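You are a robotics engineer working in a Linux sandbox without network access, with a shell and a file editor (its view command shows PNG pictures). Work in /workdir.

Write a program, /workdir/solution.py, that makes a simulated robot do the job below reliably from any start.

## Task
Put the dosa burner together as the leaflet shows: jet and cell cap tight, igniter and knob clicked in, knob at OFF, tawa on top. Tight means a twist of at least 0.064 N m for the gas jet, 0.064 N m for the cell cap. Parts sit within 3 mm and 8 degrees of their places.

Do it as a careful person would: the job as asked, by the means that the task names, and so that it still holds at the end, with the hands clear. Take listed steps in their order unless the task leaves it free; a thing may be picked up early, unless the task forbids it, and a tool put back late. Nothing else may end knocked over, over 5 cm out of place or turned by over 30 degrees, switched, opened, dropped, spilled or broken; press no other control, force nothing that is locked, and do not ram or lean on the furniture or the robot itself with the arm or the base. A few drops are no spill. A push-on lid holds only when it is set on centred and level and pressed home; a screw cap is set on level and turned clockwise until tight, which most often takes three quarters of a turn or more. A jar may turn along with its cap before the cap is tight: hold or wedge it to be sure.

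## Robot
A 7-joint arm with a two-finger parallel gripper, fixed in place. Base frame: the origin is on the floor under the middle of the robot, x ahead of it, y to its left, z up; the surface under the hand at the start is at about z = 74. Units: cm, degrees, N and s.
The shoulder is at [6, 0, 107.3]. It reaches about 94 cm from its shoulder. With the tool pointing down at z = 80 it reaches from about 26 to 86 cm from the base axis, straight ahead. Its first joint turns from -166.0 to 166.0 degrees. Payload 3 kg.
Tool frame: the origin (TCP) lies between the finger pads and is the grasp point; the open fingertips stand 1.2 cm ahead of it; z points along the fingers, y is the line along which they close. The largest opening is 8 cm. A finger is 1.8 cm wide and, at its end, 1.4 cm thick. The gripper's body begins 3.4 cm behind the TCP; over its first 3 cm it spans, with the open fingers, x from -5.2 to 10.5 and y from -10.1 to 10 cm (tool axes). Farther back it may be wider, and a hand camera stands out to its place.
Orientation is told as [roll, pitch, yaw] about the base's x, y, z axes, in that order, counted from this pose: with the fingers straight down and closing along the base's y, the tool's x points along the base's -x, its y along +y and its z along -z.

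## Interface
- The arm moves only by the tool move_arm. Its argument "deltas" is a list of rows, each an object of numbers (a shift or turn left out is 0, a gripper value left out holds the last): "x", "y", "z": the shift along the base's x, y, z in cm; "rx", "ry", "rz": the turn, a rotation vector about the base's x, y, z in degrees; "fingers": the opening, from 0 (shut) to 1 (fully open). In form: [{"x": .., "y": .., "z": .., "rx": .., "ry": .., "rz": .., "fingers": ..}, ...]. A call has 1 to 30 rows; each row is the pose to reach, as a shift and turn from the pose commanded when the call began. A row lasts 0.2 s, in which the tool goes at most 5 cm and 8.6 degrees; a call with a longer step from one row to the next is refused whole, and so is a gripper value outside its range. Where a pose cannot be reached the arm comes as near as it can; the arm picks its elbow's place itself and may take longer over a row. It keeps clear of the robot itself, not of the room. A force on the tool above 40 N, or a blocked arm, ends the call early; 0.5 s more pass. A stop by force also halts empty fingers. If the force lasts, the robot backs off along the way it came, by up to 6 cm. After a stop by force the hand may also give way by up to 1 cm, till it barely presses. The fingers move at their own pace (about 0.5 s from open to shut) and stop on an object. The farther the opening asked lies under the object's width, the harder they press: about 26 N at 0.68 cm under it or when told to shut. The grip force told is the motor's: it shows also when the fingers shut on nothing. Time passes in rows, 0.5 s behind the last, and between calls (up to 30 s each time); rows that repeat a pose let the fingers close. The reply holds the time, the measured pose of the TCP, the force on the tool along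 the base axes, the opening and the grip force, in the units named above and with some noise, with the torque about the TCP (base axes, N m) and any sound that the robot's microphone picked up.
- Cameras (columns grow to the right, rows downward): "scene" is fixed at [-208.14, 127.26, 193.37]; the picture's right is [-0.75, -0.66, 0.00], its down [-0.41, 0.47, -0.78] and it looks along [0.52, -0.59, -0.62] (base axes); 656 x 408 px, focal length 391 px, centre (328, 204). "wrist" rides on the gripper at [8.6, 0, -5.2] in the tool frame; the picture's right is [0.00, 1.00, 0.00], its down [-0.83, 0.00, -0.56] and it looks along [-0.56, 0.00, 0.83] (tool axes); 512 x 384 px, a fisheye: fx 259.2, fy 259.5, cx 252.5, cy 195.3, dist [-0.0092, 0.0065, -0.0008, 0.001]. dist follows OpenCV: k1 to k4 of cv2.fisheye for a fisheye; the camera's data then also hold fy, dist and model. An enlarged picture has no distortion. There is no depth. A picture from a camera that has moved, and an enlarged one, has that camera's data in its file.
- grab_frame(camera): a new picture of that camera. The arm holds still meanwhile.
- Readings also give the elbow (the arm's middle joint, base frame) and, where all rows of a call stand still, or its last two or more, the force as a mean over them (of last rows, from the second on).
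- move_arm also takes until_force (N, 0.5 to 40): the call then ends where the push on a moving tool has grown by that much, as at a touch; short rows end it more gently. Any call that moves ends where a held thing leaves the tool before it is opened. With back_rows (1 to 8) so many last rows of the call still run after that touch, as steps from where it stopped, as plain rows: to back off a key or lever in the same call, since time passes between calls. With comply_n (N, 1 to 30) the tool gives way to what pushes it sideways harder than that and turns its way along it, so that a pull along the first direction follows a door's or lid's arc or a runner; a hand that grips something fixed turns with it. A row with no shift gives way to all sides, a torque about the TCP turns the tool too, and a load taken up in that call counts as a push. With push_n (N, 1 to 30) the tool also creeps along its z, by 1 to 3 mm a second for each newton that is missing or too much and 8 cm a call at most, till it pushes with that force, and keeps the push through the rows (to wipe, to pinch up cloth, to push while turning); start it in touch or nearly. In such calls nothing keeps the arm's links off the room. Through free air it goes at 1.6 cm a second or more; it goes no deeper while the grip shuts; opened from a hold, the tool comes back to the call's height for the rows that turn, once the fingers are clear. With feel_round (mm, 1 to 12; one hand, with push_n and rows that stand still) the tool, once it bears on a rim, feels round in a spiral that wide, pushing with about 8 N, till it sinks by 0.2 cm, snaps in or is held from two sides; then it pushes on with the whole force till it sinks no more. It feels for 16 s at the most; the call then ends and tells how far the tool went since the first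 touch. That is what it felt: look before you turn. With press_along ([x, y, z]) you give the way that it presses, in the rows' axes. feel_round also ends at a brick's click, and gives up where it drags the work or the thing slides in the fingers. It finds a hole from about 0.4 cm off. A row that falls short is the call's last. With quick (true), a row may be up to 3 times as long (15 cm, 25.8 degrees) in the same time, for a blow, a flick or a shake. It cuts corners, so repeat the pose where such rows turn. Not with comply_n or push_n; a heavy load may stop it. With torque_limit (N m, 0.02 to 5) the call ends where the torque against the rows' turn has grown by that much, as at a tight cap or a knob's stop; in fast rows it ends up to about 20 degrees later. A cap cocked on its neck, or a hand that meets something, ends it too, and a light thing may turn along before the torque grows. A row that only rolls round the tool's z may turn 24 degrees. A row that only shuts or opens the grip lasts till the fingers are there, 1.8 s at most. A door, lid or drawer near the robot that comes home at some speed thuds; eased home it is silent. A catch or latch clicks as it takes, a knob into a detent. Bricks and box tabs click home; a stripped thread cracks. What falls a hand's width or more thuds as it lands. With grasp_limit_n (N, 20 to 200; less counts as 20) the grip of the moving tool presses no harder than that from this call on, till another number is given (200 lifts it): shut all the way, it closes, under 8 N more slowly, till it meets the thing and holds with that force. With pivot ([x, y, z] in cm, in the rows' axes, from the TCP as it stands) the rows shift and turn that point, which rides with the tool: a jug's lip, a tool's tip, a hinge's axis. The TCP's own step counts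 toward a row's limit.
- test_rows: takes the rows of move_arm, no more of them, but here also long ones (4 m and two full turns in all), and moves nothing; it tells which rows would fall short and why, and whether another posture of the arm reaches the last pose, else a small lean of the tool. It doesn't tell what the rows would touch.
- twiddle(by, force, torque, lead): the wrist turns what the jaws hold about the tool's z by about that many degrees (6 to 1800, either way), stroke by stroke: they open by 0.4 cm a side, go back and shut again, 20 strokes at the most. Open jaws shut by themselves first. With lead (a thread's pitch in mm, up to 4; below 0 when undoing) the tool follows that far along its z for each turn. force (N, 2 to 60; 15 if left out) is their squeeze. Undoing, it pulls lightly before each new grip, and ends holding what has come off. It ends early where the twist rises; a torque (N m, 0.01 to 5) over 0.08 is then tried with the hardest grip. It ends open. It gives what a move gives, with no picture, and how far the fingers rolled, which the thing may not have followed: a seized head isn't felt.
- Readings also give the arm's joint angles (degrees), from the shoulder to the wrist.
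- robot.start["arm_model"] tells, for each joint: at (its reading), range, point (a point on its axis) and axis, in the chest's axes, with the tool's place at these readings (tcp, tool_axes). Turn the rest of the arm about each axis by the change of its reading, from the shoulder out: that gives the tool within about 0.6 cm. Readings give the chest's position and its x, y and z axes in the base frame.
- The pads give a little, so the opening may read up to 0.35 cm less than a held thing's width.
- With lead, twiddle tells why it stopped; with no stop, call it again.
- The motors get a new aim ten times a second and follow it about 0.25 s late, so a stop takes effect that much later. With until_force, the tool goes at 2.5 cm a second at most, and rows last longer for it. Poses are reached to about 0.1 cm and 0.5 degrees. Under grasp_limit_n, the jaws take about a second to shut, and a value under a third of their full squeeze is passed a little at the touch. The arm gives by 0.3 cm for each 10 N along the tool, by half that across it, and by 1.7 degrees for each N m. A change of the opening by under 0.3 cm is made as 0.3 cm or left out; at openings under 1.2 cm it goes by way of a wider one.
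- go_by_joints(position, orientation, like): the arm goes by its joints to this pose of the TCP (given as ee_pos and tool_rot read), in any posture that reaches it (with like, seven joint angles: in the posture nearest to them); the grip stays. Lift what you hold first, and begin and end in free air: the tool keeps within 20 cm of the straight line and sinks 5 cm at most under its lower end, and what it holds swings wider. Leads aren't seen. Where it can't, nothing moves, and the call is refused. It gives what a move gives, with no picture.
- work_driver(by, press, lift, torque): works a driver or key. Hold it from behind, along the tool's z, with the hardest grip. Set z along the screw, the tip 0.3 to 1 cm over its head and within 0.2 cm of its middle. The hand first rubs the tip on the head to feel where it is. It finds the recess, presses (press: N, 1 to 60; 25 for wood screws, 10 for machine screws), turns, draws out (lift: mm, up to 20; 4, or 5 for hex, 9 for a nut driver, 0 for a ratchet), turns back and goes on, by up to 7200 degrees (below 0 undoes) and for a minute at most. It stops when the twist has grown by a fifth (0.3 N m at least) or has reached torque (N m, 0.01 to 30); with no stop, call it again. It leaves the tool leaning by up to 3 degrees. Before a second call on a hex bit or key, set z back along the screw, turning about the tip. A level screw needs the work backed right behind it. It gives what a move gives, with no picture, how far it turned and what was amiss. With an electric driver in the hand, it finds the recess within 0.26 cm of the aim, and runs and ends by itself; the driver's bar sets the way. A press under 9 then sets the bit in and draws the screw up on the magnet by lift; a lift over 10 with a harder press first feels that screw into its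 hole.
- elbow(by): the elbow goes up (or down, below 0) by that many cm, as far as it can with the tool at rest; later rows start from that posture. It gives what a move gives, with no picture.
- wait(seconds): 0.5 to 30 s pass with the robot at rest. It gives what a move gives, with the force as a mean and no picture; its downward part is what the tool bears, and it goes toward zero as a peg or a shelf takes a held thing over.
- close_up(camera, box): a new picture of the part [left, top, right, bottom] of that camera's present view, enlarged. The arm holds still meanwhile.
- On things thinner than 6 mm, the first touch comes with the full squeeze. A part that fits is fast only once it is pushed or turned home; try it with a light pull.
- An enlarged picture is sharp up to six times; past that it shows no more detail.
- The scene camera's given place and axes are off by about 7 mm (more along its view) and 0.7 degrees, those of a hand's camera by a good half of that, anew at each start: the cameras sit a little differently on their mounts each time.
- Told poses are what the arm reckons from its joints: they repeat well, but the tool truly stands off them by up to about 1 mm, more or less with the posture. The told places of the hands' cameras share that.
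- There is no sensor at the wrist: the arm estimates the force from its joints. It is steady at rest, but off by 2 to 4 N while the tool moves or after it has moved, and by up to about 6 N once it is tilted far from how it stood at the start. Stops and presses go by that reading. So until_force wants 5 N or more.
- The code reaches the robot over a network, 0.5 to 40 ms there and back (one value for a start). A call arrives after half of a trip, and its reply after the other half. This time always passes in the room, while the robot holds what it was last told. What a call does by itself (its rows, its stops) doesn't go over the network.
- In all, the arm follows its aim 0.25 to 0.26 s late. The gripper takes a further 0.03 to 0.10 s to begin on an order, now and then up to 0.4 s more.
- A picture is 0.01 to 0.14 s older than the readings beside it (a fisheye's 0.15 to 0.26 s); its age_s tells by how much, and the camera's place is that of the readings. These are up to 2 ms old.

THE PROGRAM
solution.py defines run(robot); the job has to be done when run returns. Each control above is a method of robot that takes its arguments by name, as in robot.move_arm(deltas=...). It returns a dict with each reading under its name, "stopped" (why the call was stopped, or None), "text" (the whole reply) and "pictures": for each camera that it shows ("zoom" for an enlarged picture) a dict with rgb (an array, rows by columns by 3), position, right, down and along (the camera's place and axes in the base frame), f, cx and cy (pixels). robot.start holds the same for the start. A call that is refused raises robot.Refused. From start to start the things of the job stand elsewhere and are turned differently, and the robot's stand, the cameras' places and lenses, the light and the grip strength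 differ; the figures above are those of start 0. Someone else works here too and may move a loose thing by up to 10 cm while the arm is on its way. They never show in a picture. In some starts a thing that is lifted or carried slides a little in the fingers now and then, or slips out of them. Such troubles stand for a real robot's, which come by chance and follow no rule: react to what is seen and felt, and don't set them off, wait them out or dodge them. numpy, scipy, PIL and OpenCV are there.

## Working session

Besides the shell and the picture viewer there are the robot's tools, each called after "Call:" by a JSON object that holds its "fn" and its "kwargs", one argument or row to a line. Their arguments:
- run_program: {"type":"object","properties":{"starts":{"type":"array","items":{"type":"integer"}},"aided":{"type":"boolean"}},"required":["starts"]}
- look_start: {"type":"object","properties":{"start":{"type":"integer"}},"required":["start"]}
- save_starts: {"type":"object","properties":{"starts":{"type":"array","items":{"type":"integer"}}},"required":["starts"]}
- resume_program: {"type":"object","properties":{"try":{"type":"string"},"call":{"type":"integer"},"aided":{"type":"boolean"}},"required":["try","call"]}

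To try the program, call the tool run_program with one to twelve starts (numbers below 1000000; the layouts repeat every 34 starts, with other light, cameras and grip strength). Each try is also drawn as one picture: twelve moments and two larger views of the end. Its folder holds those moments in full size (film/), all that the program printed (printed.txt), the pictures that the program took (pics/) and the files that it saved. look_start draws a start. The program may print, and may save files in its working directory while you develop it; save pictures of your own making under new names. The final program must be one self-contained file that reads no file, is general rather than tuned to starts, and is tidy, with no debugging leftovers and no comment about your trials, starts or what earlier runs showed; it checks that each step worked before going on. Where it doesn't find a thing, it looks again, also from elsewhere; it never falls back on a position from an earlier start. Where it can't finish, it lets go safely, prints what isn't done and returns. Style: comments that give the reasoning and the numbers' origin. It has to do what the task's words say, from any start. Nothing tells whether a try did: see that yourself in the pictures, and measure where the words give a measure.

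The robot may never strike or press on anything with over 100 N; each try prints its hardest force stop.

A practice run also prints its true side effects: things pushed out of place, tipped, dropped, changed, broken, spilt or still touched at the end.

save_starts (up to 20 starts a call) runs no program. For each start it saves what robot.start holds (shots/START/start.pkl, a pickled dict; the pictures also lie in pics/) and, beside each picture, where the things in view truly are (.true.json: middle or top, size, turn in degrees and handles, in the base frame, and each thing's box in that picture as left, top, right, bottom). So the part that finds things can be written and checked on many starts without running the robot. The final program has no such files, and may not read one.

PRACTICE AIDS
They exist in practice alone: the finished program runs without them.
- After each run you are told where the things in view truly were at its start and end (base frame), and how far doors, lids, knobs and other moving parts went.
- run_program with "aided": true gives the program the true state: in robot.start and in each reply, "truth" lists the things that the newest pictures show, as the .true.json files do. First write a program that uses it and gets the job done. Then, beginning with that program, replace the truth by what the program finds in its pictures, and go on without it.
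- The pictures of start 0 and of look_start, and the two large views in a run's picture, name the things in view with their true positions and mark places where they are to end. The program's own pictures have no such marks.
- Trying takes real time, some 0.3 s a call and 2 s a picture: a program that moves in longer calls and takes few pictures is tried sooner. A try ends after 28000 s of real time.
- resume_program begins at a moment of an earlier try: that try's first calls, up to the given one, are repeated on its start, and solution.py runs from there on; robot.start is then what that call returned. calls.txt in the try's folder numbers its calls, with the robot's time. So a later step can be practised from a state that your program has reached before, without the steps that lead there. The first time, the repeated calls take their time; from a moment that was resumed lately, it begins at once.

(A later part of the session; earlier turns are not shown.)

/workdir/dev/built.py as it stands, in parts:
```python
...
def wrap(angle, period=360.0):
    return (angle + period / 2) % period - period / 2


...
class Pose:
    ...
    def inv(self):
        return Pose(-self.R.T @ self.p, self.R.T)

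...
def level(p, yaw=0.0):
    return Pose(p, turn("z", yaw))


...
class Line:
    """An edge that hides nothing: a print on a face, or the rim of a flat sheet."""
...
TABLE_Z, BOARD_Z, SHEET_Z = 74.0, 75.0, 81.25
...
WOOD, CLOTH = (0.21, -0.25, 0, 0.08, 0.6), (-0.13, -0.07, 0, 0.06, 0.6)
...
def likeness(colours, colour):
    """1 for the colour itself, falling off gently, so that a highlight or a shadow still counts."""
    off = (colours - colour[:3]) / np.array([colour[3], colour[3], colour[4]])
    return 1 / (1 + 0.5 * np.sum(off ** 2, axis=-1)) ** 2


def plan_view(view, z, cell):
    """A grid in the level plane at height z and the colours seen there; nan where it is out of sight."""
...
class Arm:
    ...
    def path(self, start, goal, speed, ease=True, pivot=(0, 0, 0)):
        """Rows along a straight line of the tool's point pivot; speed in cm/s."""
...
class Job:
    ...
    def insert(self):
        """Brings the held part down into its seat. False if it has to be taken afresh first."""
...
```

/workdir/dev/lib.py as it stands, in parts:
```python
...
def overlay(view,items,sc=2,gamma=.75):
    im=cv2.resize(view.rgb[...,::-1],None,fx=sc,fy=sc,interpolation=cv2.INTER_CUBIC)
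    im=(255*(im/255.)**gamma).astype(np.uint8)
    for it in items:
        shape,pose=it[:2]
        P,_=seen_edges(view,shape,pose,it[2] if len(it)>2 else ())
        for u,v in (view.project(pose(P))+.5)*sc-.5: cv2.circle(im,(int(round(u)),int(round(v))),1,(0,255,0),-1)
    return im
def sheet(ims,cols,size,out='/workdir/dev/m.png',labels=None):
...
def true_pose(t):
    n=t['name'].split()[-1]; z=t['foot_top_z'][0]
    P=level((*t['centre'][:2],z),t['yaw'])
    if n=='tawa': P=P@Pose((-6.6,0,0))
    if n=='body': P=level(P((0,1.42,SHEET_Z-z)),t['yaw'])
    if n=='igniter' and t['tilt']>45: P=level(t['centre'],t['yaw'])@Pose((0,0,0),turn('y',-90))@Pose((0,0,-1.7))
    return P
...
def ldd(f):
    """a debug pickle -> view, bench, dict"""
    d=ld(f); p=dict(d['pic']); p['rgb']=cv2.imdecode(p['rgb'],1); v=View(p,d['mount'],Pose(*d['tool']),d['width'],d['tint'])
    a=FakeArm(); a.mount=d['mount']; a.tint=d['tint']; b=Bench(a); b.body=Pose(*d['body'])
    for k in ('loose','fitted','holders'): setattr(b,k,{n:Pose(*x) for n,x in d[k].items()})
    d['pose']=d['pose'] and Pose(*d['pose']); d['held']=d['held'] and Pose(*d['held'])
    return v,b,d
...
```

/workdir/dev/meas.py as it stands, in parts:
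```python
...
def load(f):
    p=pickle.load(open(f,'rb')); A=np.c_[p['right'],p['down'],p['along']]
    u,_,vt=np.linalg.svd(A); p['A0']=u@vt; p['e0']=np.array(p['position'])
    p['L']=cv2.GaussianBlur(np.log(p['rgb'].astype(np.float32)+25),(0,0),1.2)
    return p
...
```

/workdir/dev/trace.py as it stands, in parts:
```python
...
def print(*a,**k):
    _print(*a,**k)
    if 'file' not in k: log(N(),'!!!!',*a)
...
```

View /workdir/dev/m.png

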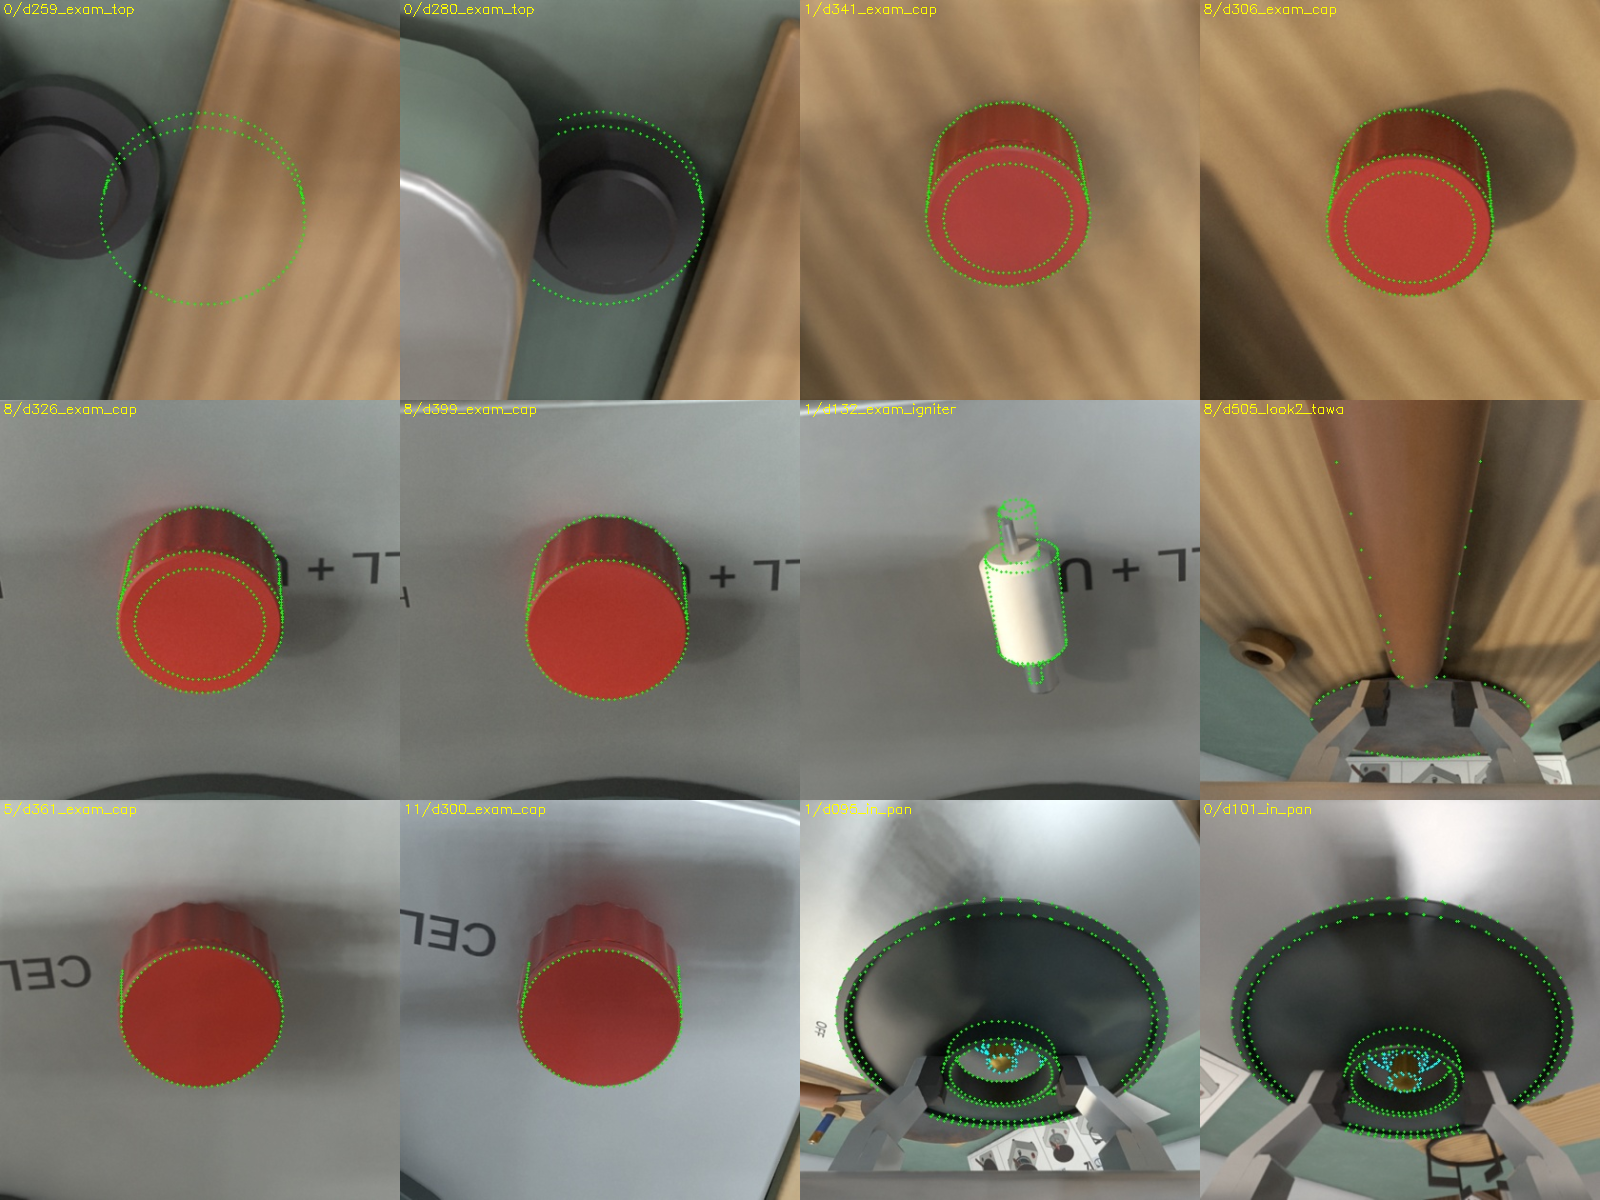

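```bash
cd /workdir && grep -n "40 N\|above 40" runs/027_start8/log.txt | head -3 | cut -c1-600; n=$(grep -n "40 N" runs/027_start8/log.txt | head -1 | cut -d: -f1); sed -n "$((n-3)),$((n-1))p" runs/027_start8/log.txt | cut -c1-400; sed -n "346,358p" runs/027_start5/log.txt | cut -c1-200
```

```text
264:264 move_arm 5  {'push_n': 9, 'feel_round': 2, 'press_along': [0, 0, -1]} => time: 478.7 | ee_pos: [47.02, 37.5, 86.72] | tool_rot: [-0.2, -0.5, 43.2] | contact_force: [2.5, -1.2, 2.7] | mean force: [0.02, -1.77, 7.97] | width: 4.09 | the tool went since the first touch: [-0.18, 0.02, 0.01] | stops so far: 1, the hardest at 40 N | stopped in row 5: the force on the tool passed its limit at 40 N (the readings are from after the stop); the commanded pose is now the measured one [-81.6, -34.2, 124.0, 123.9, 42.5, 43.3, -29.1]
265:265 wait   {'seconds': 0.5} => time: 479.7 | ee_pos: [47.03, 37.51, 86.72] | tool_rot: [-0.2, -0.5, 43.2] | contact_force: [1.9, -1.7, 2.4] | mean force: [2.16, -1.65, 2.55] | width: 4.09 | stops so far: 1, the hardest at 40 N [-81.6, -34.2, 124.0, 123.9, 42.5, 43.3, -29.1]
266:266 move_arm 3 {'fingers': 0.62}  => time: 481.0 | ee_pos: [47.02, 37.51, 86.74] | tool_rot: [-0.2, -0.5, 43.2] | contact_force: [1.3, -0.4, 2.3] | mean force: [1.55, -0.68, 2.32] | width: 5.0 | stops so far: 1, the hardest at 40 N [-81.6, -34.2, 123.9, 123.9, 42.5, 43.3, -29.1]
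261 wait   {'seconds': 0.5} => time: 461.7 | ee_pos: [47.28, 37.46, 87.62] | tool_rot: [-0.1, -0.3, 44.1] | contact_force: [0.8, -0.1, 0.3] | mean force: [0.8, -0.08, 0.33] | width: 4.09 [-82.4, -32.5, 124.2, 123.7, 39.8, 43.8, -28.6]
262 move_arm 3 {'x': -0.06, 'y': 0.02, 'z': 0.01, 'rx': 0.14, 'ry': -0.11, 'rz': -0.15}  => time: 462.8 | ee_pos: [47.21, 37.52, 87.68] | tool_rot: [0.0, -0.6, 43.7] | contact_force: [0.9, -0.4, -0.4] | mean force: [0.83, -0.52, -0.2] | width: 4.09 [-82.1, -32.3, 124.1, 124.0, 40.1, 43.4, -28.3]
263 move_arm 10 {'z': -1.55} {'until_force': 6.0} => time: 465.1 | ee_pos: [47.18, 37.49, 86.73] | tool_rot: [0.0, -0.6, 43.7] | contact_force: [0.9, -0.6, 2.2] | width: 4.09 | stopped in row 9: the force on the tool changed by as much as was asked; the commanded pose now lies on the row's line, as far along as the tool got [-83.1, -33.3, 125.3, 123.9, 41.4, 42.7, -29.3]
346 wait   {'seconds': 0.5} => time: 665.7 | ee_pos: [41.83, 33.59, 92.12] | tool_rot: [-0.1, 0.0, 43.5] | contact_force: [0.6, -0.7, -0.2] | mean force: [0.54, -0.68, -0.17] | width: 4.24 [53.4, 4.0,
347 grab_frame   {'camera': 'wrist'} =>  
348 close_up   {'camera': 'wrist', 'box': [204, 125, 305, 225]} =>  
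349 wait   {'seconds': 0.5} => time: 667.5 | ee_pos: [41.83, 33.59, 92.12] | tool_rot: [-0.1, 0.0, 43.5] | contact_force: [0.6, -0.7, -0.2] | mean force: [0.53, -0.66, -0.19] | width: 4.24 [53.4, 4.0,
350 move_arm 5 {'z': 4.0}  => time: 669.0 | ee_pos: [41.84, 33.59, 96.22] | tool_rot: [-0.1, -0.1, 43.5] | contact_force: [-1.6, -0.6, -1.0] | width: 4.24 [53.0, -0.7, -9.8, 137.1, -0.3, 43.6, -0.1]
351 elbow   {'by': 30} => time: 669.8 | ee_pos: [41.84, 33.59, 96.18] | tool_rot: [-0.1, 0.0, 43.5] | contact_force: [-1.7, -0.6, -1.0] | width: 4.24 | out of reach, approached as far as the arm can: 
352 move_arm 7 {'x': -5.2, 'y': -4.87, 'z': 18.82, 'rx': 0.07, 'ry': 0.07, 'rz': -0.36, 'fingers': 1.0}  => time: 671.7 | ee_pos: [36.62, 28.63, 114.95] | tool_rot: [-0.2, 0.1, 43.0] | contact_force: 
353 wait   {'seconds': 0.5} => time: 672.7 | ee_pos: [36.63, 28.67, 114.94] | tool_rot: [-0.2, 0.1, 43.0] | contact_force: [0.2, -1.0, 0.4] | mean force: [0.17, -0.98, 0.46] | width: 8.0 [53.2, -25.3,
354 grab_frame   {'camera': 'wrist'} =>  
355 move_arm 6 {'x': 11.59, 'y': 2.02, 'z': -14.89, 'rx': 0.21, 'ry': 0.07, 'rz': 1.79}  => time: 676.8 | ee_pos: [48.25, 30.7, 100.07] | tool_rot: [0.2, -0.1, 45.0] | contact_force: [-1.3, -0.6, -0.5
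356 wait   {'seconds': 0.5} => time: 677.8 | ee_pos: [48.23, 30.7, 100.09] | tool_rot: [0.2, -0.1, 45.0] | contact_force: [-1.5, -0.6, -0.5] | mean force: [-1.42, -0.63, -0.47] | width: 8.0 [49.9, 0.4
357 close_up   {'camera': 'wrist', 'box': [160, 76, 347, 263]} =>  
358 move_arm 4 {'x': -6.41, 'y': 2.83, 'z': -7.95, 'rx': -0.21, 'ry': -0.07, 'rz': -1.89}  => time: 679.4 | ee_pos: [41.81, 33.63, 92.13] | tool_rot: [0.0, 0.0, 43.1] | contact_force: [0.2, -0.3, 0.1]
```

```bash
cd /workdir && python3 - <<'E'
import pickle,glob
s=pickle.load(open('shots/0/start.pkl','rb'))
m=s['arm_model']; print(m); print([k for k in s])
E
grep -h "test_rows" runs/027_start*/log.txt | cut -c1-420 | head -5; grep -h "elbow " runs/027_start3/log.txt | cut -c1-520 | head -2; sed -n "122,135p" runs/027_start3/log.txt | sed 's/=>.*\[/[/' | cut -c1-200
```

```text
{'at': [11.49, -21.21, 0.61, 140.17, 0.29, 61.0, 11.89], 'range': [[-164.0, 164.0], [-99.0, 99.0], [-164.0, 164.0], [6.0, 174.0], [-164.0, 164.0], [-33.0, 179.0], [-209.0, 119.0]], 'point': [[6.0, 0.0, 0.0], [6.0, 0.0, 0.0], [-5.2, -2.28, 29.46], [2.31, -0.66, 32.44], [39.09, 7.15, 21.07], [39.09, 7.15, 21.07], [47.71, 8.97, 10.38]], 'axis': [[0.0, 0.0, 1.0], [-0.1991, 0.98, 0.0], [-0.3546, -0.0721, 0.9323], [-0.2089, 0.9779, -0.0039], [0.8561, 0.1809, -0.4842], [-0.2064, 0.9785, 0.0006], [0.0006, 0.0008, -1.0]], 'slides': [False, False, False, False, False, False, False], 'tcp': [47.71, 8.98, 0.38], 'tool_axes': [[-1.0, -0.0004, -0.0006], [-0.0004, 1.0, 0.0008], [0.0006, 0.0008, -1.0]]}
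['stopped', 'text', 'time', 'ee_pos', 'tool_rot', 'contact_force', 'moment', 'width', 'finger_force', 'joint angles', 'elbow', 'chest position', 'chest axes', 'pictures', 'arm_model']
138 test_rows 2 {'x': -0.19, 'y': -0.73, 'z': -8.9, 'rx': 39.65, 'ry': -22.96, 'rz': 33.96}  => every row is in reach 
177 test_rows 2 {'x': -0.34, 'y': -0.56, 'z': -8.99, 'rx': 35.52, 'ry': -28.46, 'rz': 18.56}  => every row is in reach 
123 test_rows 2 {'x': -0.03, 'y': -0.75, 'z': -8.96, 'rx': 38.68, 'ry': -23.81, 'rz': 19.1}  => every row is in reach 
112 test_rows 2 {'x': -0.74, 'y': -0.45, 'z': -8.98, 'rx': 29.65, 'ry': -34.1, 'rz': 11.76}  => every row is in reach 
113 test_rows 2 {'x': -0.64, 'y': -0.72, 'z': -9.02, 'rx': 32.56, 'ry': -31.41, 'rz': 7.83}  => every row is in reach 
53 elbow   {'by': 30} => time: 191.6 | ee_pos: [45.43, 42.43, 90.68] | tool_rot: [-1.1, -0.5, 80.6] | contact_force: [0.2, 1.3, -0.1] | width: 2.86 | out of reach, approached as far as the arm can: row 1 [41.3, 17.7, 6.0, 121.6, -3.9, 39.8, -30.6]
98 elbow   {'by': 30} => time: 244.8 | ee_pos: [37.16, 64.96, 81.47] | tool_rot: [0.0, -0.2, 96.9] | contact_force: [1.2, -0.8, 2.3] | width: 2.49 | out of reach, approached as far as the arm can: row 1 [62.9, 48.9, 1.8, 83.4, -1.8, 47.5, -31.6]
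122 close_up   {'camera': 'wrist', 'box': [204, 123, 307, 225]} =>  
123 test_rows 2 {'x': -0.03, 'y': -0.75, 'z': -8.96, 'rx': 38.68, 'ry': -23.81, 'rz': 19.1}  => every row is in reach 
124 move_arm 13 {'x': -0.03, 'y': -0.75, 'z': -6.14, 'rx': 38.68, 'ry': -23.81, 'rz': 19.1, 'fingers': 0.31}  [91.4, 9.5, -42.6, 149.5, 137.9, 27.4, -150.5]
125 wait   {'seconds': 0.5} [91.4, 9.5, -42.6, 149.5, 137.8, 27.2, -150.4]
126 close_up   {'camera': 'wrist', 'box': [208, 159, 313, 264]} =>  
127 move_arm 2 {'x': 0.02, 'y': 0.01, 'z': -1.01, 'rx': 0.31, 'ry': -0.04, 'rz': 0.35}  [90.7, 11.7, -42.2, 149.4, 137.5, 29.9, -149.9]
128 move_arm 4 {'z': -1.82} {'until_force': 6.0} [90.0, 15.8, -41.2, 149.0, 139.5, 33.4, -150.4]
129 wait   {'seconds': 0.5} [90.0, 15.8, -41.2, 149.0, 139.5, 33.4, -150.4]
130 move_arm 3 {'x': -0.04, 'y': -0.05, 'z': -0.03, 'rx': -0.13, 'ry': -0.33, 'rz': -0.17}  [90.3, 15.8, -41.4, 149.1, 140.5, 33.2, -151.5]
131 move_arm 3 {'fingers': 0.0}  [90.3, 15.8, -41.4, 149.1, 140.5, 33.2, -151.5]
132 wait   {'seconds': 0.5} [90.3, 15.8, -41.4, 149.1, 140.5, 33.2, -151.5]
133 move_arm 3 {'z': 2.0}  [90.7, 11.3, -42.0, 149.5, 138.4, 29.4, -151.2]
134 move_arm 20 {'x': 12.52, 'y': 12.99, 'z': 3.21, 'rx': -82.81, 'ry': 35.27, 'rz': -2.74}  [69.5, 68.6, -40.8, 48.4, 19.5, 113.6, -27.9]
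135 move_arm 1 {'z': -2.13}  [69.2, 69.9, -39.9, 48.7, 19.7, 111.8, -27.4]
```

```bash
cd /workdir && python3 - <<'E'
import sys; sys.path.insert(0,'dev')
from lib import *
import json
for s in [0,1,2,6,8,13,20,27,33]:
    T={}
    for f in glob.glob(f'shots/{s}/pics/*.true.json'):
        d=json.load(open(f)); d=d if isinstance(d,list) else d.get('things',d)
        for t in d: T[t['name']+str(round(t['centre'][0]))]=t
    b=[t for t in T.values() if 'body' in t['name']][0]; B=true_pose(b)
    print(s,[(t['name'][:11],B.inv()(t['centre']).round(1).tolist(),t.get('size'),round(wrap(t['yaw']-B.yaw))) for t in T.values() if any(k in t['name'] for k in('board','leaf','easel','card','sheet'))])
print([t['name'] for t in T.values()]); print(b)
E
ls runs/027_start3/*over*
```

```text
0 [('parts board', [29.3, -0.4, -6.2], [25.0, 39.0, 2.2], 5)]
1 [('parts board', [-29.5, -0.4, -6.2], [29.0, 37.0, 2.2], -2)]
2 [('parts board', [26.6, 3.4, -6.2], [25.0, 39.0, 2.2], 1)]
6 [('parts board', [-31.0, 0.6, -6.2], [29.0, 37.0, 2.2], 0)]
8 [('parts board', [29.2, -1.1, -6.2], [25.0, 39.0, 2.2], 1)]
13 []
20 []
27 [('parts board', [30.3, -2.7, -6.2], [25.0, 39.0, 2.2], -9)]
33 []
['steel burner body', 'drip pan', 'burner cup', 'flame ring', 'burner top', 'round pan stand', 'igniter cell', 'black iron tawa', 'gas jet', 'gas knob', 'cell cap']
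{'name': 'steel burner body', 'centre': [68.1, 3.4, 78.7], 'size': [24.0, 29.2, 9.5], 'yaw': -91.0, 'tilt': 0, 'foot_top_z': [74.0, 83.5], 'box': [197, 73, 237, 97]}
runs/027_start3/d023_over_all.jpg
runs/027_start3/d023_over_all.pkl
runs/027_start3/d026_over_all.jpg
runs/027_start3/d026_over_all.pkl
runs/027_start3/d223_over_all.jpg
runs/027_start3/d223_over_all.pkl
```

```bash
cd /workdir && python3 - <<'E'
import sys; sys.path.insert(0,'dev')
from lib import *
ims=[];L=[]
def board_in(view):
    grid,colours=plan_view(view,BOARD_Z,0.3)
    wood=likeness(colours,WOOD)>np.maximum(likeness(colours,CLOTH),0.15)
    wood=cv2.morphologyEx(wood.astype(np.uint8),cv2.MORPH_OPEN,np.ones((5,5)))
    _,labels,stats,_=cv2.connectedComponentsWithStats(wood)
    (x,y),size,yaw=cv2.minAreaRect(grid[labels==1+np.argmax(stats[1:,cv2.CC_STAT_AREA])][:,:2].astype(np.float32))
    return level((x,y,BOARD_Z),yaw),np.array(size)/2
for s in (0,1,3,5,8,11):
    for f in sorted(glob.glob(f'runs/027_start{s}/*over*.pkl'))[:2]:
        v,b,d=ldd(f); P,h=board_in(v); print(s,b.body.inv()(P.p).round(1),(2*h).round(1),round(wrap(P.yaw-b.body.yaw,90)))
        sh=[Line([(a*h[0],c*h[1],0) for a,c in((1,1),(1,-1),(-1,-1),(-1,1),(1,1))])]
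        wall=[Line([(-30,24,-7.25),(30,24,-7.25)])]
        ims.append(overlay(v,[(sh,P),(wall,b.body)],1,1))
sheet(ims[:8],4,480)
E
```

```text
0 [30.  -7.6 -6.2] [24.4 24.9] 5
0 [-30.2   1.2  -6.2] [36.5 28.8] 0
1 [33.9 -9.1 -6.2] [22.8 11.5] -4
1 [-29.4  -0.7  -6.2] [36.7 28.6] -2
3 [27.2 -4.9 -6.2] [24.2 25.1] -1
3 [-30.7   0.2  -6.2] [36.7 28.4] 2
5 [27.1 -4.1 -6.2] [24.2 25. ] -5
5 [-29.5   5.3  -6.2] [36.7 28.6] -3
8 [29.2 -8.  -6.2] [25.  24.6] 1
8 [-28.9  -1.3  -6.2] [36.8 28.6] 2
11 [27.4 -5.2 -6.2] [23.1 24.9] 0
11 [-29.1  -0.6  -6.2] [32.7 28.4] 1
```

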